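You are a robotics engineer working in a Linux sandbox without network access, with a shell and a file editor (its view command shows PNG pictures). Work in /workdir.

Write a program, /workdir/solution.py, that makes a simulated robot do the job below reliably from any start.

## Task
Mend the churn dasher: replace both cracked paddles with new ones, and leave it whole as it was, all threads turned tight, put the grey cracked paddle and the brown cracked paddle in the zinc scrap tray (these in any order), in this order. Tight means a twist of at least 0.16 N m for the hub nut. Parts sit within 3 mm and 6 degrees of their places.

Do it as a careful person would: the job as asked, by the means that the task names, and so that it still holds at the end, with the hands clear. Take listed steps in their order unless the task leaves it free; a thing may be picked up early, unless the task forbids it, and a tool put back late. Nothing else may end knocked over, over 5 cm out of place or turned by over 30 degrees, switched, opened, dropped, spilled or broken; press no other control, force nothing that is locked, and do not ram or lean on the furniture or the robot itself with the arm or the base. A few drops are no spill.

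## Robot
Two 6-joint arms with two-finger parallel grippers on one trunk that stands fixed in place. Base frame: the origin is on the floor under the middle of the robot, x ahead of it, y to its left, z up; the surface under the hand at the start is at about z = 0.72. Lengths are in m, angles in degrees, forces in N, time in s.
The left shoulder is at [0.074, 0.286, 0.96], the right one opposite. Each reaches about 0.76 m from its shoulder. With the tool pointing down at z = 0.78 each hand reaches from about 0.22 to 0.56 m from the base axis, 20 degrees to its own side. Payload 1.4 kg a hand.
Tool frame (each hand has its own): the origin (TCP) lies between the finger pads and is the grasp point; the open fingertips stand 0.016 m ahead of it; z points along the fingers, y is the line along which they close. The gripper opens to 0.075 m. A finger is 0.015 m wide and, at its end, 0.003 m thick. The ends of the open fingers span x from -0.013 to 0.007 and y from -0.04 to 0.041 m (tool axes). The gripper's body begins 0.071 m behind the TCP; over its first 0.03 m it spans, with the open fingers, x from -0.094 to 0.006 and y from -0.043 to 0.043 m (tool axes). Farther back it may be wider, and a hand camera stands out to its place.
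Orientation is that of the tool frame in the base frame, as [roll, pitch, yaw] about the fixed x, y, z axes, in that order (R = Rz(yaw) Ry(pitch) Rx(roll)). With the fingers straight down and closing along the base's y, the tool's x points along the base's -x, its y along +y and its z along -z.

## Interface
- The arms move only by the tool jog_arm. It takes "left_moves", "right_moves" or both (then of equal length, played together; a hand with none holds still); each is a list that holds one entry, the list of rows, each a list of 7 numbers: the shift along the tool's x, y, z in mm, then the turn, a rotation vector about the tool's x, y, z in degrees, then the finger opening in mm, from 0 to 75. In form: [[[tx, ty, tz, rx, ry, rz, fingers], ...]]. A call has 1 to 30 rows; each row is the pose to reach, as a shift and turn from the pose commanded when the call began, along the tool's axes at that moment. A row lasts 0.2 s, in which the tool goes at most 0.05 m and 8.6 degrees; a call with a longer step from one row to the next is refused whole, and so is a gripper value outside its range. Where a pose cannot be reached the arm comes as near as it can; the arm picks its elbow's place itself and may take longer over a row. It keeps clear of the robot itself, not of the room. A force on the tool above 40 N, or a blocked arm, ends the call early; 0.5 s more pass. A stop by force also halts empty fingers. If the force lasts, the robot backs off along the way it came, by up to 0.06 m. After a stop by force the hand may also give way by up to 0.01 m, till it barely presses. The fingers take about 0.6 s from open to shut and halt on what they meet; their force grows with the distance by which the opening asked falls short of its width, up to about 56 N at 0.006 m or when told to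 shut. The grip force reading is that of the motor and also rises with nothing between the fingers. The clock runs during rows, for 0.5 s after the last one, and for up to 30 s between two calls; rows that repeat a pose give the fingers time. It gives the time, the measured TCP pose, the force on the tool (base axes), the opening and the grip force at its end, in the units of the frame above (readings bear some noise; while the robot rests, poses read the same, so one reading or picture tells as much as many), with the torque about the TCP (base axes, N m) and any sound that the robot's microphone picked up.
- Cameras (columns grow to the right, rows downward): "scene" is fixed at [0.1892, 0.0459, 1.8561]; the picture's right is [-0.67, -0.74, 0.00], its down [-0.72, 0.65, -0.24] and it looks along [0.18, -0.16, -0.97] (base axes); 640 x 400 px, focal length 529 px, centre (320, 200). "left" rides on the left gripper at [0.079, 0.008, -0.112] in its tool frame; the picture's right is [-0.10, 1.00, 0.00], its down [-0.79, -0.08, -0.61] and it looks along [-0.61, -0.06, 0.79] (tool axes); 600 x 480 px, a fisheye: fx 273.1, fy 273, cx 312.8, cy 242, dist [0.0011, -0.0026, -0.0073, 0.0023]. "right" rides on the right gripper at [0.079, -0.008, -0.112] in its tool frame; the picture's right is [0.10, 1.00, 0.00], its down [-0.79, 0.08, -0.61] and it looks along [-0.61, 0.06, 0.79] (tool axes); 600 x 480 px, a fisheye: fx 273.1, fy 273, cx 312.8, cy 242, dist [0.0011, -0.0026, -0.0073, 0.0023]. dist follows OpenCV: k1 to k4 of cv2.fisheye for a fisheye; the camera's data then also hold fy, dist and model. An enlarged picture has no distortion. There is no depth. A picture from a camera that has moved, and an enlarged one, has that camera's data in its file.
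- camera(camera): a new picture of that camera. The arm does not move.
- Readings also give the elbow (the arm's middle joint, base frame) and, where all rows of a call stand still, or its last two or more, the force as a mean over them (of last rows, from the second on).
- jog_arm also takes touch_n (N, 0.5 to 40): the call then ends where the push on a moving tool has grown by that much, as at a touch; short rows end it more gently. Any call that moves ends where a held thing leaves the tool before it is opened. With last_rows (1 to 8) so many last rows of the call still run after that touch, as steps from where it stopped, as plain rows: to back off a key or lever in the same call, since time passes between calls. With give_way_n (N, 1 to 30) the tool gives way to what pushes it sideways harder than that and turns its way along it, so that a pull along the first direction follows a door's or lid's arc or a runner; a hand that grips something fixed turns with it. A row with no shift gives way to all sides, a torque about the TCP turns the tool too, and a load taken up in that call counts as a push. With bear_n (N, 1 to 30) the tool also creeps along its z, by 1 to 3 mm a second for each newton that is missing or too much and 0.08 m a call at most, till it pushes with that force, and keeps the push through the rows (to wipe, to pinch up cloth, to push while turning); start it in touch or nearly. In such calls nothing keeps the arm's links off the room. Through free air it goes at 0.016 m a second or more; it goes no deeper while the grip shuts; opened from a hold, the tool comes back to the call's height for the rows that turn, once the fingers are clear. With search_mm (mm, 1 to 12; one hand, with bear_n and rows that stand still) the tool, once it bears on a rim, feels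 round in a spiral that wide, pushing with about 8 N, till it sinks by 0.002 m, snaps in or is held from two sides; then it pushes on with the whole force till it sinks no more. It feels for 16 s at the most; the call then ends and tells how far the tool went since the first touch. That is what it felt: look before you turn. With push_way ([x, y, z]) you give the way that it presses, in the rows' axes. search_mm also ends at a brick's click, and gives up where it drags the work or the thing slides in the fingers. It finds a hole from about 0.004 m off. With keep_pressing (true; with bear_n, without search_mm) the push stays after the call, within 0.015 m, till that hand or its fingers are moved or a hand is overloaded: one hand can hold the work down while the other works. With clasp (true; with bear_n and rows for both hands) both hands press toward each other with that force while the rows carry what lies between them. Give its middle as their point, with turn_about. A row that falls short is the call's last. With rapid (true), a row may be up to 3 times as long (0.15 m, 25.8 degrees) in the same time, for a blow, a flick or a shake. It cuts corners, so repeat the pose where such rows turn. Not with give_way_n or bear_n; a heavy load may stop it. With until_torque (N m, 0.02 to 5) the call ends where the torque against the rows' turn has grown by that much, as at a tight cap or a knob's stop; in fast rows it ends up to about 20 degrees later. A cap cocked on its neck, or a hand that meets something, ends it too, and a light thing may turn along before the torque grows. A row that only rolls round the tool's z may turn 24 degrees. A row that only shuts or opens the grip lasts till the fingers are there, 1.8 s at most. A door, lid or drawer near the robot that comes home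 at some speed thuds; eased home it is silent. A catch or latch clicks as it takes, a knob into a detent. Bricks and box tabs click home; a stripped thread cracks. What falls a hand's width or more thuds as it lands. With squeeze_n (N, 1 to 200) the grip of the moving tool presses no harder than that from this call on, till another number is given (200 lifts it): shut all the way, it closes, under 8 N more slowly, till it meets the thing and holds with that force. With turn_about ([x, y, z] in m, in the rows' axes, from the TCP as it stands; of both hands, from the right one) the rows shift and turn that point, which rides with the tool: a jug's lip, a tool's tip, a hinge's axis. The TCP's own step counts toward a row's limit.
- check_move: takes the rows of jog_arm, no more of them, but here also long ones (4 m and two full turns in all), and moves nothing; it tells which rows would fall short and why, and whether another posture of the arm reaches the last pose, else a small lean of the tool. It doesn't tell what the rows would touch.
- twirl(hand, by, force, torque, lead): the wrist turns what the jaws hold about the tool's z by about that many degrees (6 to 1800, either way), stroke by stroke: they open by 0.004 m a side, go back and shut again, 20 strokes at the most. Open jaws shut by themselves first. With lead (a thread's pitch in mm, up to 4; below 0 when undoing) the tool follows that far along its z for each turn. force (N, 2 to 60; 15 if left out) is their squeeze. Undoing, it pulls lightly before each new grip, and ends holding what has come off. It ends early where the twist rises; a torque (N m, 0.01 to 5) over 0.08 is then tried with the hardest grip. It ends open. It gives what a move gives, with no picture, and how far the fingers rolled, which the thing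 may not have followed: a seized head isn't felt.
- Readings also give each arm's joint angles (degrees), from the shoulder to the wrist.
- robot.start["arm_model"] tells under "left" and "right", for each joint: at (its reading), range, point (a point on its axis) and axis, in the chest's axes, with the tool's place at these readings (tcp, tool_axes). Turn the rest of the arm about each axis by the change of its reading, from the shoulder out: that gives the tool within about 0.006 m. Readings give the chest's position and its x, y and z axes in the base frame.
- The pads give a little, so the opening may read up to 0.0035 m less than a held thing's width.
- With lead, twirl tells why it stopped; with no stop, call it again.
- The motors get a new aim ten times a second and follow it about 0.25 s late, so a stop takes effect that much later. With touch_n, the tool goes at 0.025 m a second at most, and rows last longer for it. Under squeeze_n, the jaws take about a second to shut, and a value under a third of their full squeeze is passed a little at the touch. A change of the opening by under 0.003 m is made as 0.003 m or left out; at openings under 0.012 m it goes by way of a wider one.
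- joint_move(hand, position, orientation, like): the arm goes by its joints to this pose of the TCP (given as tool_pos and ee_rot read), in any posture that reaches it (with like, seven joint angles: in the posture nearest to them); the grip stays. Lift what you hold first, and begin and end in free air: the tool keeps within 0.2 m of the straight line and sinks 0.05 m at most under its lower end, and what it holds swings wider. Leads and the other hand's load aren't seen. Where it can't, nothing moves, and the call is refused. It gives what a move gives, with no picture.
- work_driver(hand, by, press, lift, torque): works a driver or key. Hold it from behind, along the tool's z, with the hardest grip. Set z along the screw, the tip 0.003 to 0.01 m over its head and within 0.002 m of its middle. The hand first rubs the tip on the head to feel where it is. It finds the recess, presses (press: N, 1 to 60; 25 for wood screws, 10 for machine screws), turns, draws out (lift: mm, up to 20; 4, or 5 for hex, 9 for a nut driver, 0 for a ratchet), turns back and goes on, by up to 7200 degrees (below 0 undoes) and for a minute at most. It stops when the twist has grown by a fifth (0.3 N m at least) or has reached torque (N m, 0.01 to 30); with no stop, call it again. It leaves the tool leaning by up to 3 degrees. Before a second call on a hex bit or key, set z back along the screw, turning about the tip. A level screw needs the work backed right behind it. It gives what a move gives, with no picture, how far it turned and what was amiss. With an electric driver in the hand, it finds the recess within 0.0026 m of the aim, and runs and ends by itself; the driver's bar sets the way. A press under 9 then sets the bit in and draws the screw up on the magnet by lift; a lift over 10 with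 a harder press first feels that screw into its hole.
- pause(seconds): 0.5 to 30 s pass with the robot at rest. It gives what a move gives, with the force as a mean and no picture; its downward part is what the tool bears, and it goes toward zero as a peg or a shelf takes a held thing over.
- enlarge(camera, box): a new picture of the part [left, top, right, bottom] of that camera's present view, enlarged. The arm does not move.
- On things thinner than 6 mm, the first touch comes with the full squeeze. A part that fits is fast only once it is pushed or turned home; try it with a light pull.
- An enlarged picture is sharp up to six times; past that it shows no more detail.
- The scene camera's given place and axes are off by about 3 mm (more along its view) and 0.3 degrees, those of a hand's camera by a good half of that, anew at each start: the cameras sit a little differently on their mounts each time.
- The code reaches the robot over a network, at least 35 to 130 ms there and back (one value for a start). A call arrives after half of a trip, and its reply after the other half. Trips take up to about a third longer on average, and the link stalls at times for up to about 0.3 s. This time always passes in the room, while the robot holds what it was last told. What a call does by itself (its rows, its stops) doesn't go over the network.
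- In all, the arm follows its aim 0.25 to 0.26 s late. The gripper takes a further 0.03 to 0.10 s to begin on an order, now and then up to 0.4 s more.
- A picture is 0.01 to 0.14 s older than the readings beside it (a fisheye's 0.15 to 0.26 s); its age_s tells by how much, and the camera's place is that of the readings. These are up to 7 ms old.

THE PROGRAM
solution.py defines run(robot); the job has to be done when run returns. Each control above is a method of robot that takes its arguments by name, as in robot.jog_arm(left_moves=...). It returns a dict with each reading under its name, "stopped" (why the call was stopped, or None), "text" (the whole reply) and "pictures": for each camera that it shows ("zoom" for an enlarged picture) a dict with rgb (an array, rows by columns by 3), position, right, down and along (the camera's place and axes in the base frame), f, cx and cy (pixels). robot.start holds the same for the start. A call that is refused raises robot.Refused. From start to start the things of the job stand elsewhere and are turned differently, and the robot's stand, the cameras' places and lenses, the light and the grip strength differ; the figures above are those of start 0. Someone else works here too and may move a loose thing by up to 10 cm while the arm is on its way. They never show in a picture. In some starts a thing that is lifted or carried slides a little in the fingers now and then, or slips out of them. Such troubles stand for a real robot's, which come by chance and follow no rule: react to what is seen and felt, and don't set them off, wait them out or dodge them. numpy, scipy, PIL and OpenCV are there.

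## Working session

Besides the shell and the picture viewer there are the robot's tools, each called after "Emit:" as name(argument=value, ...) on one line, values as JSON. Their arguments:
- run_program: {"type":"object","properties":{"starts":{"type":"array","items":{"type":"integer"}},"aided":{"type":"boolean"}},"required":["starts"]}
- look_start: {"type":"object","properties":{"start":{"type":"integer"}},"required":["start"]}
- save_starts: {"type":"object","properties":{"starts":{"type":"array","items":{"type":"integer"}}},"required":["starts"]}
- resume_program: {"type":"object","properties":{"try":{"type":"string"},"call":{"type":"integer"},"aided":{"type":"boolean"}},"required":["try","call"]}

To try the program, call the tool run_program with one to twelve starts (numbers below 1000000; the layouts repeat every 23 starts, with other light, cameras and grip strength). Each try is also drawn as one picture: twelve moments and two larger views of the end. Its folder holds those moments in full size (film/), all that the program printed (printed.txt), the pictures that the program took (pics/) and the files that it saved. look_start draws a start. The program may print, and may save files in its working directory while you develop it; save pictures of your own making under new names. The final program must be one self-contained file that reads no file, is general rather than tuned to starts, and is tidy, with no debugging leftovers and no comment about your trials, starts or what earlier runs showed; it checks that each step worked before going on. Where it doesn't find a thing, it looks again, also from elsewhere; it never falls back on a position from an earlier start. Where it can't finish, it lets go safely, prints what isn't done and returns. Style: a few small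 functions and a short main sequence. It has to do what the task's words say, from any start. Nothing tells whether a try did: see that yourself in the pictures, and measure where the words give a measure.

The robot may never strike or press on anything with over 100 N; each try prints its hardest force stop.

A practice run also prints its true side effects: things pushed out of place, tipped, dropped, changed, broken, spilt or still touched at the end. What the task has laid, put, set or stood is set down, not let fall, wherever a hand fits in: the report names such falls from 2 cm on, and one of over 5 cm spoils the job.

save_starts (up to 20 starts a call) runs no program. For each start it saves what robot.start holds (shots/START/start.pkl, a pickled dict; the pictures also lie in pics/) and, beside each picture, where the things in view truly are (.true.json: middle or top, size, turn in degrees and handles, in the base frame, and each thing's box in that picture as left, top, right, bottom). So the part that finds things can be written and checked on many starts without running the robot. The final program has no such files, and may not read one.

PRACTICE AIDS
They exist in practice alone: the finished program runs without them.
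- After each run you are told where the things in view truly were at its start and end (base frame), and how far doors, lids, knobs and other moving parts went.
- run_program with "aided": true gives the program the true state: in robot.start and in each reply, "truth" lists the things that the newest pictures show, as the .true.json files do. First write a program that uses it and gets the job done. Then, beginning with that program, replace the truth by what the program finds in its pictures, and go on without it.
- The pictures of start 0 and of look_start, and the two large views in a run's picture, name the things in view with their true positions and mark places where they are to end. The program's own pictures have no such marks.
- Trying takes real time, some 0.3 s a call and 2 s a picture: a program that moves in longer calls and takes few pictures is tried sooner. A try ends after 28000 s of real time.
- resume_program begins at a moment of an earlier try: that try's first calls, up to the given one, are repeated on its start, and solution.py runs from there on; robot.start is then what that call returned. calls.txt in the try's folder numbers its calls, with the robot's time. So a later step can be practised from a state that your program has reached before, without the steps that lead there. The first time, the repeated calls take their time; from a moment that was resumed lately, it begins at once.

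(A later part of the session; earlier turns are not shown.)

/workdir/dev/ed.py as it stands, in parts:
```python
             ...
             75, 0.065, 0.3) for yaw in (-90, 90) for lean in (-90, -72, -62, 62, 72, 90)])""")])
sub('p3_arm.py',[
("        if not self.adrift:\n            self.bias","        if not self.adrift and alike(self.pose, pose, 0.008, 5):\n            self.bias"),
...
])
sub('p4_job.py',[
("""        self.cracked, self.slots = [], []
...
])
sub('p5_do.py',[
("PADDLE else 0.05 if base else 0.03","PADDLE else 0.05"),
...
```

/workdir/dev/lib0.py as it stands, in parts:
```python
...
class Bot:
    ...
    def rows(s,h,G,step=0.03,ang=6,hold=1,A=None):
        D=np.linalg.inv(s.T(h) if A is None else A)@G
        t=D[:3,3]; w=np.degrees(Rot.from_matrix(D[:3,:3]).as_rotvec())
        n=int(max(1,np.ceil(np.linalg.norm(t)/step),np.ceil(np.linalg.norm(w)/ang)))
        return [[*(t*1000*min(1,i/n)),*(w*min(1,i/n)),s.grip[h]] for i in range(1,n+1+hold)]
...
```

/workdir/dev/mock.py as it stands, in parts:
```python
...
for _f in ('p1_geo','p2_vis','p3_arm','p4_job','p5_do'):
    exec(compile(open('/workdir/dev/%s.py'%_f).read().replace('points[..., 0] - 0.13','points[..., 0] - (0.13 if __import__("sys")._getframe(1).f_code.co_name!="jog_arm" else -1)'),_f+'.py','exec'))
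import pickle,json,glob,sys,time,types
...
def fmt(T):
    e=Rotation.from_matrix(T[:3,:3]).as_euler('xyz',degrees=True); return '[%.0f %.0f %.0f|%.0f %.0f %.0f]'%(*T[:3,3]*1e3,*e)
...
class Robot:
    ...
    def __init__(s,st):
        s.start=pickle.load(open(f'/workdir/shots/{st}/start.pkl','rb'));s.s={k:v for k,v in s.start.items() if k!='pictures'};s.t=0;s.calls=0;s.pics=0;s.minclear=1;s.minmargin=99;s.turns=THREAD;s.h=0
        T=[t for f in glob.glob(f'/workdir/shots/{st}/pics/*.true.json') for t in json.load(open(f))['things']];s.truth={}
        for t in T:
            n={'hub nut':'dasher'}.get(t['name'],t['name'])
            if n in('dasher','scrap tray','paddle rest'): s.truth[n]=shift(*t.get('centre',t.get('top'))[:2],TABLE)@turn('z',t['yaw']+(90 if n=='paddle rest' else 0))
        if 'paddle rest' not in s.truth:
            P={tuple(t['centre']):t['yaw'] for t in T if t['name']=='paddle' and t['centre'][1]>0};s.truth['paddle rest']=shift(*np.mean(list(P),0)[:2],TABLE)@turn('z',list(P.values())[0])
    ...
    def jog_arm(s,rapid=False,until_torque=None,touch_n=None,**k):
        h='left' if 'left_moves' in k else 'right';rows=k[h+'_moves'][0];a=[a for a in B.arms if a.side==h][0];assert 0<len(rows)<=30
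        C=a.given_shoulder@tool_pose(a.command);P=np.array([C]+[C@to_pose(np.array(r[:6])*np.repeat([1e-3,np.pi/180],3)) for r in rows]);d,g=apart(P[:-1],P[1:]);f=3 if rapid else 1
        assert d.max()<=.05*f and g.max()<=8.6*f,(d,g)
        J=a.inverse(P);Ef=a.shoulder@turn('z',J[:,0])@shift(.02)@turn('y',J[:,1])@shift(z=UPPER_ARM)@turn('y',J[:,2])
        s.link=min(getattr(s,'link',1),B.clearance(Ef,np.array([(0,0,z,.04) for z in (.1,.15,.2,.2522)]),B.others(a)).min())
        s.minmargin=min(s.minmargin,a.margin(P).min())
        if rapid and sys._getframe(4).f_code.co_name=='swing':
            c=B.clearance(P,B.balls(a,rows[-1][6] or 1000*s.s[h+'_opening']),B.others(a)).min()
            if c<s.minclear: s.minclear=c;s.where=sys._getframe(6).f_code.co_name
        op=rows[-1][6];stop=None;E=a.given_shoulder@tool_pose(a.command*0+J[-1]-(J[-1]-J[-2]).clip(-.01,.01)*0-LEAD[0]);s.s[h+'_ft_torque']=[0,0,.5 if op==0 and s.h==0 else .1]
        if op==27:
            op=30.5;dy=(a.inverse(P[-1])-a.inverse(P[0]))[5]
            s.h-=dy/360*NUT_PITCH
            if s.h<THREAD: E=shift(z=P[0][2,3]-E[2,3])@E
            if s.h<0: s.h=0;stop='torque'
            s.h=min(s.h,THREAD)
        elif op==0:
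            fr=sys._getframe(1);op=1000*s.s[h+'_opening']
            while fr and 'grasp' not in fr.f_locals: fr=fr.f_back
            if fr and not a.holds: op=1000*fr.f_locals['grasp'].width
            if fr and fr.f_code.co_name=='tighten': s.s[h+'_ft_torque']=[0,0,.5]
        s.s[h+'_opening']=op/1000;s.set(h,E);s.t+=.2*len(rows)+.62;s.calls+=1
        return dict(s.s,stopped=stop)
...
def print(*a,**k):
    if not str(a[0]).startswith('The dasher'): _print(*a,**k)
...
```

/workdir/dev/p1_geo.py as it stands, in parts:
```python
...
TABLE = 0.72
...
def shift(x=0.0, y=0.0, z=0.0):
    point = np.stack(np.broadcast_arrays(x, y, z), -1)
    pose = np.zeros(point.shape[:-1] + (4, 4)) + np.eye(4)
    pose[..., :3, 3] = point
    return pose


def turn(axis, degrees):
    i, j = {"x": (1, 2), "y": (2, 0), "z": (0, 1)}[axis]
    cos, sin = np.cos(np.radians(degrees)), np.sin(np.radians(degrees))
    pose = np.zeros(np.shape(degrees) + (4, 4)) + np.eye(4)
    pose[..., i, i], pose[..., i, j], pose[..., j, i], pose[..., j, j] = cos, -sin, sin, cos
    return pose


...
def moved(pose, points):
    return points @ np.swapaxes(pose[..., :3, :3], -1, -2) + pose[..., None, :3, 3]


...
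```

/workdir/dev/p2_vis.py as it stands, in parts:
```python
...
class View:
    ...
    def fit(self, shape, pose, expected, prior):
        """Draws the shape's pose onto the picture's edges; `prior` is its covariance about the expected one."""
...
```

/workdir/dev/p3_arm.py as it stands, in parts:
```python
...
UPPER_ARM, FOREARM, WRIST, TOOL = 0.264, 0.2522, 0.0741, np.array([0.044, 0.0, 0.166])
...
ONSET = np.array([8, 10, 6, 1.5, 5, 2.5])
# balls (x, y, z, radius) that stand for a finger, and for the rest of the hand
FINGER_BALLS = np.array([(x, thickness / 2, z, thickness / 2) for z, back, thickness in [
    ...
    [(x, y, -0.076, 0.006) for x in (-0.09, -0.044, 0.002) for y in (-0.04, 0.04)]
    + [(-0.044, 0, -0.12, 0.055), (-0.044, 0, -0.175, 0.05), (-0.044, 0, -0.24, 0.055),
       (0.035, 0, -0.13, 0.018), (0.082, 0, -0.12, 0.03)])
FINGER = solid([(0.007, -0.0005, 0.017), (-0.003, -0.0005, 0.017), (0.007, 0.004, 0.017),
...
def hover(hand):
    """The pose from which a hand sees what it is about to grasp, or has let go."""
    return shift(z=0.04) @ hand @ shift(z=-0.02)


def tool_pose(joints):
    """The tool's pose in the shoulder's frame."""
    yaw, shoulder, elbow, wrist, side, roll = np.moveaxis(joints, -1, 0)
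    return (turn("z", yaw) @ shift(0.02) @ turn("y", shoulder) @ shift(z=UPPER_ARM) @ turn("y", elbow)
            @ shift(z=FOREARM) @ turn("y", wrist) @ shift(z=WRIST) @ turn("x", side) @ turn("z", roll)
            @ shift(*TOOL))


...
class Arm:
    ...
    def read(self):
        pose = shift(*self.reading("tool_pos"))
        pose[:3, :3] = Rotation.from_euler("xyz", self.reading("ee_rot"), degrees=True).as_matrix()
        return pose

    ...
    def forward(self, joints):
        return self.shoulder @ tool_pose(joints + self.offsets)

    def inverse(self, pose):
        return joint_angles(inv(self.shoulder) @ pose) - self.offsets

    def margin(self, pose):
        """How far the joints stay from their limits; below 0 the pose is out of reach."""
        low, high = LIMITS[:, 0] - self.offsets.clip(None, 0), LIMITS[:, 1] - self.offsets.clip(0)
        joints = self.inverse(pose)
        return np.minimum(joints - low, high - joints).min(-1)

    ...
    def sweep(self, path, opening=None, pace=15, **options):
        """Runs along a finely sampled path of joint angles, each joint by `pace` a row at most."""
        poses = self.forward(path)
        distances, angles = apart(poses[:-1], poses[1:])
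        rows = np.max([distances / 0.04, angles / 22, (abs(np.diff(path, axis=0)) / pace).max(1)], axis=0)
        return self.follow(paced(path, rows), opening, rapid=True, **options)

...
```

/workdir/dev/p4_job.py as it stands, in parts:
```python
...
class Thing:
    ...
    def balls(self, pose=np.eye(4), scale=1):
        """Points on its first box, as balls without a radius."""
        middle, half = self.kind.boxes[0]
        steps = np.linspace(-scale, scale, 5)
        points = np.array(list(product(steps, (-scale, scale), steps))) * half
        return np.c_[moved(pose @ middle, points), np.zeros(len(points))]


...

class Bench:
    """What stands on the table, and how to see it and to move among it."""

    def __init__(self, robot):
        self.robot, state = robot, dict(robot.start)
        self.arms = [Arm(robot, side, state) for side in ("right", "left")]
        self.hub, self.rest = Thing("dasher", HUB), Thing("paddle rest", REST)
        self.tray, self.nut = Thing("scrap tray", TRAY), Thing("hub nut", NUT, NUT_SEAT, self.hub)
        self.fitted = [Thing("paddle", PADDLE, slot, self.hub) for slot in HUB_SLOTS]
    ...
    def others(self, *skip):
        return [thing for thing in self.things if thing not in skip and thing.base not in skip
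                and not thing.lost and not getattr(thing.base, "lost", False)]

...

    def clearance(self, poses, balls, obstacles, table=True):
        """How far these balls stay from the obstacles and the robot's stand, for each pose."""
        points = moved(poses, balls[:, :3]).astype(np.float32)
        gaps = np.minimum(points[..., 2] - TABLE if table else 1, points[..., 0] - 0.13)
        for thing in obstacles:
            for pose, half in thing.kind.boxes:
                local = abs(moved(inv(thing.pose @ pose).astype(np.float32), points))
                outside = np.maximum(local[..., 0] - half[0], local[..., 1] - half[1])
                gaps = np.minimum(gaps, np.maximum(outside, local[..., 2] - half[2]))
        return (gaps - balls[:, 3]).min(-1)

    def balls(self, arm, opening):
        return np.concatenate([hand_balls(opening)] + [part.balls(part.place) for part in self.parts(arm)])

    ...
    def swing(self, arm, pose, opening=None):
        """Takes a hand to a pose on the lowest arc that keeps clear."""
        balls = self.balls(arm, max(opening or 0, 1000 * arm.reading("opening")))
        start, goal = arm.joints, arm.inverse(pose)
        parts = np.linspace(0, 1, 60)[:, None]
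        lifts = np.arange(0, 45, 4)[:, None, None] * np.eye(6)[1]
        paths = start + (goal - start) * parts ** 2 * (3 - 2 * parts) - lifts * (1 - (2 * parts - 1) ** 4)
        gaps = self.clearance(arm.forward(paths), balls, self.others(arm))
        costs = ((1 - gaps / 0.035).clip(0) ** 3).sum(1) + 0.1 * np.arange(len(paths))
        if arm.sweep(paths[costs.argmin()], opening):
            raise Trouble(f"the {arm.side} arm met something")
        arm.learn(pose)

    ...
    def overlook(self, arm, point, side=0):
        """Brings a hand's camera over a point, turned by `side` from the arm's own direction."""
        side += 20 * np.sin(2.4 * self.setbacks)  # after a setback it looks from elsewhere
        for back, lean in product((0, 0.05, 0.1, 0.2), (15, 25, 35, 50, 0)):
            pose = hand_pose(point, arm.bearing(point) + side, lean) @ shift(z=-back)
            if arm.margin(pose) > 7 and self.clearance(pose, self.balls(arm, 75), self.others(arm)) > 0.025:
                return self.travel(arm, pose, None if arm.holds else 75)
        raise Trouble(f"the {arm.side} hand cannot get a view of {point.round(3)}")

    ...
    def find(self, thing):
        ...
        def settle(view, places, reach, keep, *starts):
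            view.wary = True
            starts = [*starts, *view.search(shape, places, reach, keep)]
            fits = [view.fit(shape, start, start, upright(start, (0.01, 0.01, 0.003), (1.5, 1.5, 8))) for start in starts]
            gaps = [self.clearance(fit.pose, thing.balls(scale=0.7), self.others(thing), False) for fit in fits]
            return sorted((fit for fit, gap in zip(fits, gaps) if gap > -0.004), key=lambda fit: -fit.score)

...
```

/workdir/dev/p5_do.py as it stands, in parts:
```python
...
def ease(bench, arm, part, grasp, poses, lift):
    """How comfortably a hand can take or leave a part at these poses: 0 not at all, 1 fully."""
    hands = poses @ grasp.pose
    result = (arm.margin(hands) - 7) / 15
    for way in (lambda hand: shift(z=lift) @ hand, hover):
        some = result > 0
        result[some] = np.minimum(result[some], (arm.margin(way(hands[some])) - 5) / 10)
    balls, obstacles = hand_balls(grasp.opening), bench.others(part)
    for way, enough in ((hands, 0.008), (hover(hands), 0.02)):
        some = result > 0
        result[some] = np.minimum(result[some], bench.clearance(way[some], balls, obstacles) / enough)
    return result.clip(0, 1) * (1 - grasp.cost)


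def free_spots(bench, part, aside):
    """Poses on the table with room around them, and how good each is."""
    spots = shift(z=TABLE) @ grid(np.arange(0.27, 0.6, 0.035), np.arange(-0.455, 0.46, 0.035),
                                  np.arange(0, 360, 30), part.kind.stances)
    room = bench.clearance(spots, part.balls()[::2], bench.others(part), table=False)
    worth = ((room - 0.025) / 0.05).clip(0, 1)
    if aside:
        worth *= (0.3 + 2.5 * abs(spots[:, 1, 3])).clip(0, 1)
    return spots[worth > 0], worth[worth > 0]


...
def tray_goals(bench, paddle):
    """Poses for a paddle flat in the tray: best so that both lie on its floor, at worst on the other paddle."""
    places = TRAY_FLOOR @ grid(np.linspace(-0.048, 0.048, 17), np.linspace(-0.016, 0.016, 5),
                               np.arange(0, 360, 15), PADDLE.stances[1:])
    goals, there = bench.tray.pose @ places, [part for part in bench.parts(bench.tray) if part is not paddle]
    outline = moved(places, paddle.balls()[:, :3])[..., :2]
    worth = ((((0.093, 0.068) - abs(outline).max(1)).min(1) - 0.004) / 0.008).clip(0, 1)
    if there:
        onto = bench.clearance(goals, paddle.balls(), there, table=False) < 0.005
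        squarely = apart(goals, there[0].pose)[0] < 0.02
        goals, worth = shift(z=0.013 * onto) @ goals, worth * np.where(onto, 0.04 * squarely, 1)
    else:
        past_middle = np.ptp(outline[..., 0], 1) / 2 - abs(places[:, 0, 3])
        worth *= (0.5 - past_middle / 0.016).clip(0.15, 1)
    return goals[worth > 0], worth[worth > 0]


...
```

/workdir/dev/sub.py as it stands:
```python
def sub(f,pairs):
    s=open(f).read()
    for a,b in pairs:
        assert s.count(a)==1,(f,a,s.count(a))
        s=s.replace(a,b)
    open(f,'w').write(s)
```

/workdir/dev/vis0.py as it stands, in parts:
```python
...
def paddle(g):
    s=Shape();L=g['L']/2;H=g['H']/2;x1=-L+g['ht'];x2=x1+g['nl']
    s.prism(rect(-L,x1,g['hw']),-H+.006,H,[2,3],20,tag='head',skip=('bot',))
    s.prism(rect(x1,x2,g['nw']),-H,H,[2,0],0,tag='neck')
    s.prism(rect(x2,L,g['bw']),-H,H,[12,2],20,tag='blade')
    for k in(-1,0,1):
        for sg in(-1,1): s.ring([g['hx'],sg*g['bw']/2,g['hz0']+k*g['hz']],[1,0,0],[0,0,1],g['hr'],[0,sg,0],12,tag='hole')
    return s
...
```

```bash
cd /workdir/dev; python3 - <<'EOF'
from sub import sub
sub('mock.py',[("            if c<s.minclear:","""            if V and c<.008:
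                bl=B.balls(a,rows[-1][6] or 1000*s.s[h+'_opening']);G=B.clearance(P,bl,B.others(a));k=G.argmin();ob=min(B.others(a),key=lambda o:B.clearance(P[k],bl,[o]));kb=np.argmin([B.clearance(P[k],b[None],[ob]) for b in bl])
                print('  CLOSE',(G*1e3).round(),ob.name,(bl[kb]*1e3).round(),fmt(P[k]),'from',J[0].round(),fmt(P[0]),'to',J[-1].round(),fmt(P[-1]))
            if c<s.minclear:""")])
EOF
OMP_NUM_THREADS=1 python3 mock.py -v 3 19 7 | grep -E "CLOSE|tray \[|^[0-9]" | cut -c1-420
```

```text
    cracked right w 0.065 lean -28 [353 3 730|-90 3 -143] True ease 0.45 [ 37.  46.  84.  47. -28. -90.] in tray [-42 8 10|-90 3 0] [315 -16 720|0 0 -143]
  CLOSE [ 29.  17.   5.  16.  27.  38.  40.  37.  38.  48.  61.  86. 104. 127. 137. 142. 114. 101.  89.  60.  56.  34.  25.  26.  21.] new paddle [-75. -42. -58.  10.] [325 -369 873|-161 -56 -107] from [ 20.  40. 114.  59.  56. -52.] [305 -377 836|-180 -62 -90] to [ 37.  40.  82.  55. -28. -90.] [370 -19 788|-177 28 -51]
    cracked right w 0.065 lean -40 [281 -31 730|90 3 22] True ease 0.28 [ 33.  35. 111.  27. -40. -75.] in tray [36 -8 10|90 3 165] [315 -16 720|0 0 -143]
  CLOSE [ 43.  63.  83.  86.  93. 100. 104. 109. 110. 115. 136. 167. 195. 216. 228. 230. 227. 210. 193. 171. 154. 140. 124. 104.  81.  58.  35.  29.  16.  -4.  -5.] new paddle [  82.    0. -120.   30.] [309 -49 825|-175 41 -65] from [-27.  64.  47.  65. -50.  95.] [582 -390 838|-180 -50 60] to [ 33.  19. 110.  38. -40. -75.] [309 -49 825|-175 41 -65]
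  CLOSE [-5.  2.  9.] new paddle [  82.    0. -120.   30.] [309 -49 825|-175 41 -65] from [ 33.  19. 110.  38. -40. -75.] [309 -49 825|-175 41 -65] to [ 33.  26. 110.  38. -40. -75.] [293 -59 786|176 40 -71]
  CLOSE [ 13.   7.   7.  13.  10.  25.  19.  16.  12.  23.  46.  63.  69.  88. 113. 129. 147. 162. 176. 186. 190.] new paddle [  82.    0. -120.   30.] [321 -71 821|-177 40 -69] from [ 31.  27. 109.  39. -40. -78.] [299 -71 785|176 40 -71] to [-46.   8.  82.  90.  -0. -16.] [240 -500 980|-180 -0 150]
3  t 476 calls 216 pics 63 cpu 6.9 clear -5(set_down) link 7 margin 12 huR7 crR8 crR8 neL9 neR8 neL9 neR8 huR9 crR4 crR2 
    cracked right w 0.065 lean -28 [471 88 730|90 3 -22] True ease 0.45 [ 39.  62.  54.  40. -15. -25.] in tray [42 8 10|90 3 180] [513 80 720|0 0 158]
    cracked right w 0.065 lean -40 [544 76 730|90 3 -22] True ease 0.22 [ 31.  67.  48.  32. -25. -28.] in tray [-30 -8 10|90 3 180] [513 80 720|0 0 158]
  CLOSE [  6.   5.   2.  -2.  10.  14.  23.  40.  56.  70.  77.  86.  94. 101. 107. 113. 119. 125. 132. 154. 163. 166. 169. 172. 189. 204. 210. 223. 222. 225.] paddle [  82.    0. -120.   30.] [545 36 847|-179 45 -112] from [ 31.  59.  52.  36. -25. -29.] [529 36 785|176 40 -115] to [-46.   8.  82.  90.  -0. -16.] [240 -500 980|180 0 150]
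19  t 477 calls 216 pics 63 cpu 5.9 clear -2(clear_away) link 52 margin 11 huR7 crR8 crR8 neL9 neR8 neL9 neR8 huR9 crR4 crR2 
    cracked right w 0.065 lean -28 [535 36 730|90 3 -42] True ease 0.45 [ 33.  64.  51.  39. -10. -12.] in tray [-42 -8 10|90 3 0] [572 14 720|0 0 -42]
    cracked right w 0.065 lean -28 [598 -20 730|90 3 -42] True ease 0.40 [ 24.  73.  31.  50. -13. -20.] in tray [42 -8 10|90 3 0] [572 14 720|0 0 -42]
  CLOSE [ 11.  11.   8.  19.  19.  36.  52.  61.  63.  60.  70.  80.  88.  97. 104. 112. 127. 143. 152. 159. 174. 181. 186. 189. 201. 201.] dasher [  82.    0. -120.   30.] [585 -50 831|178 32 -133] from [ 24.  66.  35.  55. -14. -21.] [574 -48 789|177 28 -134] to [-46.   8.  82.  90.  -0. -16.] [240 -500 980|180 -0 150]
7  t 481 calls 223 pics 63 cpu 3.4 clear 8(clear_away) link 61 margin 6 huR7 crR8 crR8 neL9 neR8 neL9 neR8 huR9 crR4 crR4 
```

```bash
cd /workdir/dev; python3 - <<'EOF'
from sub import sub
s=open('p4_job.py').read()
a=s.index('        start, goal = arm.joints, arm.inverse(pose)');b=s.index('        if arm.sweep(paths')
s=s[:a]+'''        start, goal, parts = arm.joints, arm.inverse(pose), np.linspace(0, 1, 60)
        arch, across = 1 - (2 * parts - 1) ** 4, parts ** 2 * (3 - 2 * parts)
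        tips, lifts = np.array(list(product(range(0, 45, 6), (0, 0.03, 0.06, 0.1)))).T
        tipped = start + np.outer(across, goal - start) - np.outer(tips, arch)[..., None] * np.eye(6)[1]
        poses = shift(z=np.outer(lifts, arch)) @ arm.forward(tipped)
        paths, gaps = arm.inverse(poses), self.clearance(poses, balls, self.others(arm))
        unfit = (arm.margin(poses[:, 3:-3]).min(1) < 0) | (abs(paths - tipped).max((1, 2)) > 40)
        costs = ((1 - gaps / 0.035).clip(0) ** 3).sum(1) + tips / 40 + 5 * lifts + 1e6 * unfit
'''+s[b:]
open('p4_job.py','w').write(s)
sub('mock.py',[("        s.minmargin=","""        if V:
            G=B.clearance(Ef,np.array([(0,0,z,.04) for z in (.1,.15,.2,.2522)]),B.others(a));k=G.argmin()
            if G[k]<.03: print('  LINK',(G*1e3).round(),fmt(Ef[k]@shift(z=.2522)),fmt(P[k]),J[k].round(),sys._getframe(6).f_code.co_name)
        s.minmargin=""")])
EOF
(OMP_NUM_THREADS=1 python3 mock.py 0 1 2 3 4 5 6 7 8 9 10 11 > o1.txt 2>&1 & OMP_NUM_THREADS=1 python3 mock.py 12 13 14 15 16 17 18 19 20 21 22 > o2.txt 2>&1; wait); cat o1.txt o2.txt | cut -c1-90; OMP_NUM_THREADS=1 python3 mock.py -v 3 17 19 | grep -E "LINK|CLOSE|^[0-9]" | cut -c1-330
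```

```text
0  t 503 calls 237 pics 67 cpu 6.1 clear 10(set_down) link 76 margin 4 huR7 crR8 crR8 neL9
1  t 462 calls 215 pics 63 cpu 4.8 clear 10(set_down) link 71 margin 10 huR7 crR8 crR8 neL
2  t 488 calls 225 pics 63 cpu 3.9 clear 10(set_down) link 89 margin 5 huR7 crR8 crR8 neL9
3  t 476 calls 216 pics 63 cpu 4.9 clear -3(set_down) link 7 margin 5 huR7 crR8 crR8 neL9 
4  t 470 calls 215 pics 63 cpu 3.9 clear 10(set_down) link 85 margin 2 huR7 crR8 crR8 neL9
5  t 487 calls 224 pics 63 cpu 6.7 clear 10(set_down) link 87 margin 1 huR7 crR8 crR8 neL9
6  t 484 calls 223 pics 63 cpu 4.0 clear 10(set_down) link 64 margin 5 huR7 crR8 crR8 neL8
7  t 479 calls 223 pics 63 cpu 3.7 clear 10(set_down) link 61 margin 3 huR7 crR8 crR8 neL9
8  t 504 calls 237 pics 67 cpu 8.3 clear 10(set_down) link 90 margin 4 huR7 crR8 crR8 neL9
9  t 471 calls 217 pics 63 cpu 3.7 clear 10(set_down) link 70 margin 6 huR7 crR8 crR8 neL9
10  t 471 calls 215 pics 63 cpu 3.5 clear 10(set_down) link 92 margin 3 huR7 crR8 crR8 neL
11  t 505 calls 251 pics 63 cpu 3.7 clear 10(set_down) link 50 margin 6 huR7 crR8 crR8 neL
12  t 472 calls 217 pics 63 cpu 3.8 clear 10(set_down) link 71 margin 5 huR7 crR8 crR8 neL
13  t 513 calls 260 pics 63 cpu 6.7 clear 10(set_down) link 82 margin 6 huR7 crR8 crL7 neL
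14  t 502 calls 232 pics 63 cpu 4.7 clear 10(travel) link 78 margin 1 huR7 crR7 crR8 neL8 
15  t 513 calls 260 pics 63 cpu 4.7 clear 10(set_down) link 68 margin 6 huR7 crR8 crL7 neL
16  t 466 calls 215 pics 63 cpu 6.0 clear 10(set_down) link 50 margin 6 huR7 crR8 crR8 neL
17  t 522 calls 253 pics 63 cpu 4.7 clear 10(set_down) link 13 margin 1 huR7 crR8 crR8 neL
18  t 482 calls 223 pics 63 cpu 3.7 clear 10(set_down) link 64 margin 5 huR7 crR8 crR8 neL
19  t 477 calls 216 pics 63 cpu 3.8 clear -0(clear_away) link 52 margin 5 huR7 crR8 crR8 n
20  t 514 calls 260 pics 63 cpu 5.1 clear 10(set_down) link 91 margin 6 huR7 crR8 crL6 neL
21  t 472 calls 215 pics 63 cpu 4.1 clear 10(set_down) link 81 margin 4 huR7 crR8 crR8 neL
22  t 519 calls 261 pics 63 cpu 3.7 clear 10(set_down) link 91 margin 6 huR7 crR7 crL7 neL
  LINK [39. 36. 32. 29.] [343 -196 923|-180 24 -160] [305 -377 822|-180 -62 -90] [ 20.  43. 113.  57.  56. -52.] pick
  LINK [29. 20. 11.] [343 -196 905|180 21 -160] [305 -377 804|-180 -62 -90] [ 20.  47. 113.  54.  56. -52.] pick
  LINK [11.  7.  7.] [343 -196 896|-180 19 -160] [305 -377 795|-180 -62 -90] [ 20.  49. 112.  52.  56. -52.] pick
  LINK [7. 7.] [343 -196 887|180 18 -160] [305 -377 786|-180 -62 -90] [ 20.  51. 111.  51.  56. -52.] persist
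  LINK [ 7.  7.  7. 18. 28. 36. 42.] [343 -196 893|-180 19 -160] [305 -377 792|-180 -62 -90] [ 20.  49. 112.  52.  56. -52.] scrap
  CLOSE [31. 18. -2. -3.  3.  9.] new paddle [  82.    0. -120.   30.] [307 -51 826|-177 41 -66] from [ 33.   9. 106.  43. -40. -74.] [324 -42 892|-166 42 -60] to [ 33.  26. 110.  38. -40. -75.] [293 -59 786|176 40 -71]
3  t 476 calls 216 pics 63 cpu 4.0 clear -3(set_down) link 7 margin 5 huR7 crR8 crR8 neL9 neR8 neL9 neR8 huR9 crR4 crR2 
  LINK [32. 29. 24. 21.] [443 -304 915|180 37 179] [309 -448 822|180 -62 -120] [ -1.  53.  90.  80.  50. -40.] pick
  LINK [21. 13. 13.] [443 -304 906|180 36 179] [309 -448 813|180 -62 -120] [ -1.  55.  89.  78.  50. -40.] pick
  LINK [13. 13. 13.] [443 -304 897|180 34 179] [309 -448 804|180 -62 -120] [ -1.  57.  89.  77.  50. -40.] pick
  LINK [13. 13.] [443 -304 879|180 32 179] [309 -448 786|180 -62 -120] [ -1.  60.  88.  75.  50. -40.] persist
  LINK [13. 13. 13. 13. 20. 29. 35.] [443 -304 885|180 33 179] [309 -448 792|-180 -62 -120] [ -1.  59.  88.  76.  50. -40.] scrap
17  t 522 calls 253 pics 63 cpu 3.6 clear 10(set_down) link 13 margin 1 huR7 crR8 crR8 neL9 neR8 neL9 neR8 huR9 crL4 crR4 
  CLOSE [  6.   5.   3.  -0.  17.  17.  36.  56.  75.  92.  97. 107. 117. 125. 133. 141. 148. 155. 162. 168. 176. 194. 206. 208. 208. 213. 226. 227. 222. 224. 225.] paddle [  82.    0. -120.   30.] [541 35 849|179 43 -113] from [ 31.  59.  52.  36. -25. -29.] [529 36 785|176 40 -115] to [-46.   8.  82.  90.   0. -16.] [240 -500 
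19  t 477 calls 216 pics 63 cpu 3.4 clear -0(clear_away) link 52 margin 5 huR7 crR8 crR8 neL9 neR8 neL9 neR8 huR9 crR4 crR2 
```

```bash
cd /workdir/dev; python3 - <<'EOF'
from sub import sub
sub('p3_arm.py',[
("""def tool_pose(joints):
    \"\"\"The tool's pose in the shoulder's frame.\"\"\"
    yaw, shoulder, elbow, wrist, side, roll = np.moveaxis(joints, -1, 0)
    return (turn("z", yaw) @ shift(0.02) @ turn("y", shoulder) @ shift(z=UPPER_ARM) @ turn("y", elbow)
            @ shift(z=FOREARM) @ turn("y", wrist) @ shift(z=WRIST) @ turn("x", side) @ turn("z", roll)
            @ shift(*TOOL))
""","""def forearm_pose(joints):
    \"\"\"The pose of the forearm's end in the shoulder's frame.\"\"\"
    yaw, shoulder, elbow = np.moveaxis(joints, -1, 0)[:3]
    return turn("z", yaw) @ shift(0.02) @ turn("y", shoulder) @ shift(z=UPPER_ARM) @ turn("y", elbow) @ shift(z=FOREARM)


def tool_pose(joints):
    wrist, side, roll = np.moveaxis(joints, -1, 0)[3:]
    return forearm_pose(joints) @ turn("y", wrist) @ shift(z=WRIST) @ turn("x", side) @ turn("z", roll) @ shift(*TOOL)
"""),
("(-0.044, 0, -0.175, 0.05), (-0.044, 0, -0.24, 0.055),\n       (0.035, 0, -0.13, 0.018), (0.082, 0, -0.12, 0.03)])",
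 "(-0.044, 0, -0.175, 0.05), (0.035, 0, -0.13, 0.018), (0.082, 0, -0.12, 0.03)])\nFOREARM_BALLS = np.array([(0, 0, 0, 0.055), (0, 0, -0.07, 0.05)])"),
("a finger, and for the rest of the hand","a finger, the rest of the hand and the forearm"),
])
sub('p4_job.py',[
("""    def clearance(self, poses, balls, obstacles, table=True):
        \"\"\"How far these balls stay from the obstacles and the robot's stand, for each pose.\"\"\"
        points = moved(poses, balls[:, :3]).astype(np.float32)
        gaps = np.minimum(points[..., 2] - TABLE if table else 1, points[..., 0] - 0.13)
        for thing in obstacles:
            for pose, half in thing.kind.boxes:
                local = abs(moved(inv(thing.pose @ pose).astype(np.float32), points))
                outside = np.maximum(local[..., 0] - half[0], local[..., 1] - half[1])
                gaps = np.minimum(gaps, np.maximum(outside, local[..., 2] - half[2]))
        return (gaps - balls[:, 3]).min(-1)

""",""),
("""class Bench:""","""def clearance(poses, balls, obstacles, furniture=False):
    \"\"\"How far these balls stay from the obstacles, and from the table and the robot's stand, for each pose.\"\"\"
    points = moved(poses, balls[:, :3]).astype(np.float32)
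    gaps = np.minimum(points[..., 2] - TABLE, points[..., 0] - 0.13) if furniture else np.ones_like(points[..., 0])
    for thing in obstacles:
        for pose, half in thing.kind.boxes:
            local = abs(moved(inv(thing.pose @ pose).astype(np.float32), points))
            outside = np.maximum(local[..., 0] - half[0], local[..., 1] - half[1])
            gaps = np.minimum(gaps, np.maximum(outside, local[..., 2] - half[2]))
    return (gaps - balls[:, 3]).min(-1)


def arm_clearance(arm, hands, balls, obstacles):
    forearms = arm.shoulder @ forearm_pose(arm.inverse(hands) + arm.offsets)
    return np.minimum(clearance(hands, balls, obstacles, True), clearance(forearms, FOREARM_BALLS, obstacles))


class Bench:"""),
("self.clearance(poses, balls, self.others(arm))","arm_clearance(arm, poses, balls, self.others(arm))"),
(".min(1) < 0) | (abs",".min(1) < 4) | (abs"),
("costs = ((1 - gaps / 0.035).clip(0) ** 3).sum(1) + tips / 40 + 5 * lifts + 1e6 * unfit","costs = ((1 - gaps / 0.035).clip(0) ** 3 + 20 * (1 - gaps / 0.009).clip(0)).sum(1) + tips / 40 + 5 * lifts + 1e6 * unfit"),
("self.clearance(pose, self.balls(arm, 75), self.others(arm))","arm_clearance(arm, pose, self.balls(arm, 75), self.others(arm))"),
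("self.clearance(fit.pose, thing.balls(scale=0.7), self.others(thing), False)","clearance(fit.pose, thing.balls(scale=0.7), self.others(thing))"),
])
sub('p5_do.py',[
("bench.clearance(way[some], balls, obstacles)","arm_clearance(arm, way[some], balls, obstacles)"),
("bench.clearance(spots, part.balls()[::2], bench.others(part), table=False)","clearance(spots, part.balls()[::2], bench.others(part))"),
("bench.clearance(goals, paddle.balls(), there, table=False)","clearance(goals, paddle.balls(), there)"),
])
s=open('mock.py').read().replace("B.clearance(Ef","clearance(Ef").replace("B.clearance(","(lambda p,b,o:clearance(p,b,o,True))(")
s=s.replace("""'points[..., 0] - (0.13 if __import__("sys")._getframe(1).f_code.co_name!="jog_arm" else -1)'""","""'points[..., 0] - (0.13 if __import__("sys")._getframe(2).f_code.co_name!="jog_arm" else -1)'""")
open('mock.py','w').write(s)
EOF
(OMP_NUM_THREADS=1 python3 mock.py 0 1 2 3 4 5 6 7 8 9 10 11 > o1.txt 2>&1 & OMP_NUM_THREADS=1 python3 mock.py 12 13 14 15 16 17 18 19 20 21 22 > o2.txt 2>&1; wait); cat o1.txt o2.txt
```

```text
0  t 503 calls 237 pics 67 cpu 10.6 clear 10(set_down) link 76 margin 6 huR7 crR8 crR8 neL9 neR8 neL9 neR8 huR9 crR4 crR9 crL4 
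1  t 464 calls 215 pics 63 cpu 8.9 clear 10(set_down) link 71 margin 5 huR7 crR9 crR8 neL9 neR8 neL9 neR8 huR9 crR4 crR4 
2  t 488 calls 225 pics 63 cpu 5.6 clear 10(set_down) link 89 margin 5 huR7 crR8 crR8 neL9 neR8 neL9 neR8 huR9 crL4 crR4 
3  t 472 calls 215 pics 63 cpu 6.0 clear 8(clear_away) link 64 margin 5 huR7 crR9 crR8 neL9 neR8 neL9 neR8 huR9 crR4 crR2 
4  t 470 calls 215 pics 63 cpu 7.4 clear 10(set_down) link 86 margin 8 huR7 crR8 crR8 neL9 neR8 neL9 neR8 huR9 crR4 crR4 
5  t 488 calls 224 pics 63 cpu 16.2 clear 10(set_down) link 87 margin 6 huR7 crR8 crR8 neL9 neR8 neL9 neR8 huR9 crR4 crL7^ 
6  t 484 calls 223 pics 63 cpu 9.7 clear 10(set_down) link 64 margin 5 huR7 crR8 crR8 neL8 neR8 neL9 neR8 huR9 crR4 crR4 
7  t 479 calls 223 pics 63 cpu 5.1 clear 8(clear_away) link 61 margin 6 huR7 crR8 crR8 neL9 neR8 neL9 neR8 huR9 crR4 crR4 
8  t 485 calls 224 pics 63 cpu 15.1 clear 10(set_down) link 80 margin 6 huR7 crR7 crR8 neL9 neR8 neL9 neR8 huR9 crL2 crL7^ 
9  t 471 calls 217 pics 63 cpu 8.2 clear 10(clear_away) link 70 margin 6 huR7 crR8 crR8 neL9 neR8 neL9 neR8 huR9 crR4 crR4 
10  t 471 calls 215 pics 63 cpu 8.2 clear 10(set_down) link 92 margin 9 huR7 crR8 crR8 neL9 neR8 neL9 neR8 huR9 crR4 crR4 
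11  t 505 calls 251 pics 63 cpu 7.2 clear 10(set_down) link 50 margin 6 huR7 crR8 crR8 neL9 neR8 neL9 neR8 huR9 crR4 crR4 
12  t 471 calls 217 pics 63 cpu 9.1 clear 10(set_down) link 71 margin 5 huR7 crR8 crR8 neL9 neR8 neL9 neR8 huR9 crR4 crR4 
13  t 513 calls 260 pics 63 cpu 10.0 clear 10(set_down) link 82 margin 6 huR7 crR8 crL7 neL9 neR8 neL9 neR7 huR9 crL2 crL7^ 
14  t 502 calls 232 pics 63 cpu 9.7 clear 9(travel) link 78 margin 6 huR7 crR7 crR8 neL8 neR8 neL9 neR8 huR9 crR3 crL4 
15  t 513 calls 260 pics 63 cpu 8.4 clear 10(set_down) link 68 margin 6 huR7 crR8 crL7 neL9 neR8 neL9 neR7 huR9 crL4 crL2 
16  t 465 calls 215 pics 63 cpu 9.8 clear 10(set_down) link 50 margin 6 huR7 crR8 crR8 neL9 neR8 neL9 neR8 huR9 crR4 crR4 
17  t 507 calls 251 pics 63 cpu 10.0 clear 10(set_down) link 91 margin 7 huR7 crR9 crR8 neL9 neR8 neL9 neR8 huR9 crR3 crR2 
18  t 482 calls 223 pics 63 cpu 9.5 clear 10(set_down) link 64 margin 5 huR7 crR8 crR8 neL9 neR8 neL9 neR8 huR9 crR4 crR4 
19  t 477 calls 216 pics 63 cpu 9.2 clear -0(clear_away) link 52 margin 5 huR7 crR8 crR8 neL9 neR8 neL9 neR8 huR9 crR4 crR2 
20  t 515 calls 260 pics 63 cpu 9.4 clear 10(set_down) link 86 margin 6 huR7 crR8 crL7 neL9 neR8 neL9 neR7 huR9 crL4 crL4 
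21  t 472 calls 215 pics 63 cpu 8.6 clear 10(set_down) link 81 margin 4 huR7 crR8 crR8 neL9 neR8 neL9 neR8 huR9 crR4 crR2 
22  t 519 calls 261 pics 63 cpu 6.1 clear 10(set_down) link 91 margin 6 huR7 crR7 crL7 neL9 neR8 neL9 neR7 huR9 crL4 crL4 
```

```bash
cd /workdir/dev; python3 - <<'EOF'
from sub import sub
sub('p5_do.py',[("""    for way, enough in ((hands, 0.008), (hover(hands), 0.02)):
        some = result > 0
        result[some] = np.minimum(result[some], arm_clearance(arm, way[some], balls, obstacles) / enough)
""","""    for way, least in (hands, 0), (hover(hands), 0.009):
        some = result > 0
        result[some] = np.minimum(result[some], (arm_clearance(arm, way[some], balls, obstacles) - least) / 0.008)
""")])
EOF
(OMP_NUM_THREADS=1 python3 mock.py 0 1 2 3 4 5 6 7 8 9 10 11 > o1.txt 2>&1 & OMP_NUM_THREADS=1 python3 mock.py 12 13 14 15 16 17 18 19 20 21 22 > o2.txt 2>&1; wait); cat o1.txt o2.txt | awk '{$2=$3=$4=$5=$6=$7=$8=$9="";print}'; sed -n '/^class Bench/,$p' p4_job.py
```

```text
0         clear 10(set_down) link 76 margin 6 huR7 crR8 crR8 neL9 neR8 neL9 neR8 huR9 crR4 crR9 crL4
1         clear 10(set_down) link 71 margin 5 huR7 crR9 crR8 neL9 neR8 neL9 neR8 huR9 crR4 crR4
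2         clear 10(set_down) link 52 margin 5 huR7 crR8 crR8 neL9 neR8 neL9 neR8 huR9 crL4 crR4
3         clear 8(clear_away) link 64 margin 5 huR7 crR9 crR8 neL9 neR8 neL9 neR8 huR9 crR4 crR2
4         clear 10(set_down) link 86 margin 8 huR7 crR8 crR8 neL9 neR8 neL9 neR8 huR9 crR4 crR4
5         clear 10(set_down) link 87 margin 6 huR7 crR8 crR8 neL9 neR8 neL9 neR8 huR9 crR4 crL7^
6         clear 10(set_down) link 64 margin 5 huR7 crR8 crR8 neL8 neR8 neL9 neR8 huR9 crR4 crR4
7         clear 10(set_down) link 67 margin 6 huR7 crR8 crR8 neL9 neR8 neL9 neR8 huR9 crR4 crR3
8         clear 10(set_down) link 80 margin 6 huR7 crR7 crR8 neL9 neR8 neL9 neR8 huR9 crL2 crL7^
9         clear 10(clear_away) link 70 margin 6 huR7 crR8 crR8 neL9 neR8 neL9 neR8 huR9 crR4 crR4
10         clear 10(set_down) link 92 margin 9 huR7 crR8 crR8 neL9 neR8 neL9 neR8 huR9 crR4 crR4
11         clear 10(set_down) link 50 margin 6 huR7 crR8 crR8 neL9 neR8 neL9 neR8 huR9 crR4 crR4
12         clear 10(set_down) link 71 margin 5 huR7 crR8 crR8 neL9 neR8 neL9 neR8 huR9 crR4 crR4
13         clear 10(set_down) link 82 margin 6 huR7 crR8 crL7 neL9 neR8 neL9 neR7 huR9 crL2 crL7^
14         clear 10(set_down) link 59 margin 6 huR7 crR7 crR8 neL8 neR8 neL9 neR8 huR9 crR9 crL2 crL4
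15         clear 10(set_down) link 91 margin 6 huR7 crR8 crL7 neL9 neR8 neL9 neR7 huR9 crL4 crL2
16         clear 8(set_down) link 50 margin 6 huR7 crR8 crR8 neL9 neR8 neL9 neR8 huR9 crR4 crR4
17         clear 10(set_down) link 91 margin 7 huR7 crR9 crR8 neL9 neR8 neL9 neR8 huR9 crR3 crR2
18         clear 10(set_down) link 64 margin 5 huR7 crR8 crR8 neL9 neR8 neL9 neR8 huR9 crR4 crR4
19         clear 10(set_down) link 67 margin 9 huR7 crR8 crR8 neL9 neR8 neL9 neR8 huR9 crR4 crR4
20         clear 10(set_down) link 86 margin 6 huR7 crR8 crL7 neL9 neR8 neL9 neR7 huR9 crL4 crL4
21         clear 10(set_down) link 81 margin 4 huR7 crR8 crR8 neL9 neR8 neL9 neR8 huR9 crR4 crR2
22         clear 10(set_down) link 91 margin 6 huR7 crR7 crL7 neL9 neR8 neL9 neR7 huR9 crL4 crL4
class Bench:
    """What stands on the table, and how to see it and to move among it."""

    def __init__(self, robot):
        self.robot, state = robot, dict(robot.start)
        self.arms = [Arm(robot, side, state) for side in ("right", "left")]
        self.hub, self.rest = Thing("dasher", HUB), Thing("paddle rest", REST)
        self.tray, self.nut = Thing("scrap tray", TRAY), Thing("hub nut", NUT, NUT_SEAT, self.hub)
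        self.fitted = [Thing("paddle", PADDLE, slot, self.hub) for slot in HUB_SLOTS]
        self.new = [Thing("new paddle", PADDLE, slot, self.rest) for slot in REST_SLOTS]
        self.things = [self.hub, self.tray, self.rest, self.nut, *self.fitted, *self.new]
        self.cracked, self.slots, self.setbacks = [], [], 0

    def parts(self, base):
        return [thing for thing in self.things if thing.base is base and not thing.lost]

    def others(self, *skip):
        return [thing for thing in self.things if thing not in skip and thing.base not in skip
                and not thing.lost and not getattr(thing.base, "lost", False)]

    def shape(self, thing):
        return join(thing.kind.shape, *[put(part.place, part.kind.shape) for part in self.parts(thing)])

    def cover(self, thing):
        return [put(other.pose, blank(other.kind.shape)) for other in self.others(thing)]

    def balls(self, arm, opening):
        return np.concatenate([hand_balls(opening)] + [part.balls(part.place) for part in self.parts(arm)])

    def withdraw(self, arms):
        for arm in arms:
            if not alike(arm.pose, arm.home, 0.04, 20):
                self.swing(arm, arm.home)
            if arm.adrift:
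                arm.go_home()

    def swing(self, arm, pose, opening=None):
        """Takes a hand to a pose on the lowest arc that keeps clear."""
        balls = self.balls(arm, max(opening or 0, 1000 * arm.reading("opening")))
        start, goal, parts = arm.joints, arm.inverse(pose), np.linspace(0, 1, 60)
        arch, across = 1 - (2 * parts - 1) ** 4, parts ** 2 * (3 - 2 * parts)
        tips, lifts = np.array(list(product(range(0, 45, 6), (0, 0.03, 0.06, 0.1)))).T
        tipped = start + np.outer(across, goal - start) - np.outer(tips, arch)[..., None] * np.eye(6)[1]
        poses = shift(z=np.outer(lifts, arch)) @ arm.forward(tipped)
        paths, gaps = arm.inverse(poses), arm_clearance(arm, poses, balls, self.others(arm))
        unfit = (arm.margin(poses[:, 3:-3]).min(1) < 4) | (abs(paths - tipped).max((1, 2)) > 40)
        costs = ((1 - gaps / 0.035).clip(0) ** 3 + 20 * (1 - gaps / 0.009).clip(0)).sum(1) + tips / 40 + 5 * lifts + 1e6 * unfit
        if arm.sweep(paths[costs.argmin()], opening):
            raise Trouble(f"the {arm.side} arm met something")
        arm.learn(pose)

    def travel(self, arm, pose, opening=None):
        """Takes a hand to a pose, with the other arm out of the way."""
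        if arm.margin(pose) < 0:
            raise Trouble(f"the {arm.side} arm cannot reach {pose[:3, 3].round(3)}")
        self.withdraw(other for other in self.arms if other is not arm or arm.adrift)
        self.swing(arm, pose, opening)

    def overlook(self, arm, point, side=0):
        """Brings a hand's camera over a point, turned by `side` from the arm's own direction."""
        side += 20 * np.sin(2.4 * self.setbacks)  # after a setback it looks from elsewhere
        for back, lean in product((0, 0.05, 0.1, 0.2), (15, 25, 35, 50, 0)):
            pose = hand_pose(point, arm.bearing(point) + side, lean) @ shift(z=-back)
            if arm.margin(pose) > 7 and arm_clearance(arm, pose, self.balls(arm, 75), self.others(arm)) > 0.025:
                return self.travel(arm, pose, None if arm.holds else 75)
        raise Trouble(f"the {arm.side} hand cannot get a view of {point.round(3)}")

    def look(self, arm, thing, reach=0.02):
        """Finds a thing near where it is thought to be and gives the view; else the thing is lost."""
        shape, pose, middle = self.shape(thing), thing.pose, shift(*thing.pose[:3, 3])
        standing, doubt = thing in (self.hub, self.rest), [0] if arm.sights else [0, -4, 4, -8, 8]
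        tilts = arm.pose @ turn("x", doubt)[:, None, None] @ turn("y", doubt)[:, None] @ inv(arm.pose)
        guesses = tilts @ middle @ turn("z", (0, -8, 8)) @ inv(middle) @ pose
        view = arm.view(extent(shape, pose, reach), self.cover(thing))
        prior = seen_from(inv(pose) @ arm.pose, spread(0.0015, 0.7) if arm.sights else spread(0.004, 3.5))
        prior += upright(pose, (reach / 2, reach / 2, 0.001), (0.5, 0.5, 5))
        fit = view.locate(shape, guesses.reshape(-1, 4, 4), prior, reach)
        if fit.score < (SURE if standing else LIKELY):
            thing.lost = True
            raise Trouble(f"the {thing.name} is not where it was")
        seen = inv(view.pose) @ fit.pose
        if standing:
            if thing.anchor is None or len(arm.sights) > 2 and not alike(pose, fit.pose, 0.01, 5):
                thing.anchor = level(thing.kind, fit.pose)
            arm.calibrate(thing.anchor, seen, fit.covariance)
        view.pose = arm.pose @ arm.mount
        if thing.base is not self.hub:
            thing.attach(thing.base, view.pose @ seen)
        return view

    def gauge(self, arm, part, seat):
        """Measures how far a part stands above its seat on the hub."""
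        shape, pose = part.kind.shape, self.hub.pose @ seat
        view = arm.view(np.r_[extent(shape, pose, 0), extent(shape, shift(z=0.02) @ pose, 0)], self.cover(part))
        prior = spread((0.0007, 0.0007, 0.015), 1)
        fit = best(view.fit(shape, start, pose, prior) for start in pose @ shift(z=np.arange(0, 0.02, 0.0027)))
        if fit.score < 0.25:
            part.lost = True
            raise Trouble(f"the {part.name} is not on the dasher")
        height = (inv(pose) @ fit.pose)[2, 3]
        part.base, part.place = self.hub, shift(z=max(height, 0)) @ seat
        return height

    def inspect(self, arm, part):
        """Measures how a held part lies between the fingers."""
        view = arm.view(extent(part.kind.shape, part.pose, 0.005), [])
        prior = seen_from(inv(part.place), spread((0.003, 0.0015, 0.003), (1, 5, 1)))
        fit = view.locate(part.kind.shape, arm.pose @ turn("y", (0, -5, 5, -10, 10, -16, 16)) @ part.place, prior, 0.01)
        if fit.score > LIKELY:
            part.attach(arm, fit.pose)

    def from_above(self, points, cover):
        """An enlarged picture from the scene camera that shows these points."""
        lens = self.robot.start["pictures"]["scene"]
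        rays = moved(inv(picture_pose(lens)), points)
        picture = enlarged(self.robot, "scene", rays[:, :2] / rays[:, 2:] * lens["f"] + (lens["cx"], lens["cy"]))
        return View(picture, picture_pose(picture), join(FINGER, *cover))

    def outlooks(self, thing):
        """Ever more ways to view the table, with the places in each where a lost thing may be."""
        last = (shift(0.45) if thing.place is None else thing.pose)[:2, 3].clip((0.28, -0.45), (0.56, 0.45))
        spots = sorted(product((0.32, 0.52), (-0.4, -0.2, 0, 0.2, 0.4)), key=lambda spot: norm(spot - last))
        for k, ((x, y), side) in enumerate([(last, 0), (last, 50), (last, -50)] + [(spot, 0) for spot in spots]):
            if k == (1 if thing.kind.grasps else 0):
                self.withdraw(self.arms)
                yield self.from_above, np.arange(0.29, 0.75, 0.11), np.arange(-0.55, 0.6, 0.11)
            arm = self.arms[int(y > 0)]
            self.overlook(arm, np.array([x, y, TABLE + 0.2]), side)
            yield arm.view, *np.add.outer((x, y), np.linspace(-0.16, 0.16, 5))

    def find(self, thing):
        """Searches the table for a thing, and checks the likeliest places in enlarged pictures."""
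        kind, shape = thing.kind, self.shape(thing)
        half = 180 / sum(kind.twins[:, 2, 2] > 0)
        yaws = np.arange(-half, half, 10) + (0 if thing.place is None else heading(thing.pose))

        def settle(view, places, reach, keep, *starts):
            view.wary = True
            starts = [*starts, *view.search(shape, places, reach, keep)]
            fits = [view.fit(shape, start, start, upright(start, (0.01, 0.01, 0.003), (1.5, 1.5, 8))) for start in starts]
            gaps = [clearance(fit.pose, thing.balls(scale=0.7), self.others(thing)) for fit in fits]
            return sorted((fit for fit, gap in zip(fits, gaps) if gap > -0.004), key=lambda fit: -fit.score)

        for camera, xs, ys in self.outlooks(thing):
            places = shift(z=TABLE) @ grid(xs, ys, yaws, kind.stances)
            wide = camera(places[:, :3, 3], self.cover(thing))
            for guess in settle(wide, places, 0.55 * (xs[1] - xs[0]), 8)[:3]:
                close = camera(extent(shape, guess.pose, 0.02), self.cover(thing))
                turned = shift(z=TABLE) @ grid(*guess.pose[:2, 3], yaws, kind.stances)
                fits = settle(close, turned, 0.025, 4, guess.pose)
                if fits and fits[0].score > SURE:
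                    thing.anchor = None
                    return thing.attach(None, level(kind, fits[0].pose))
        raise Trouble(f"the {thing.name} is nowhere to be seen")
```

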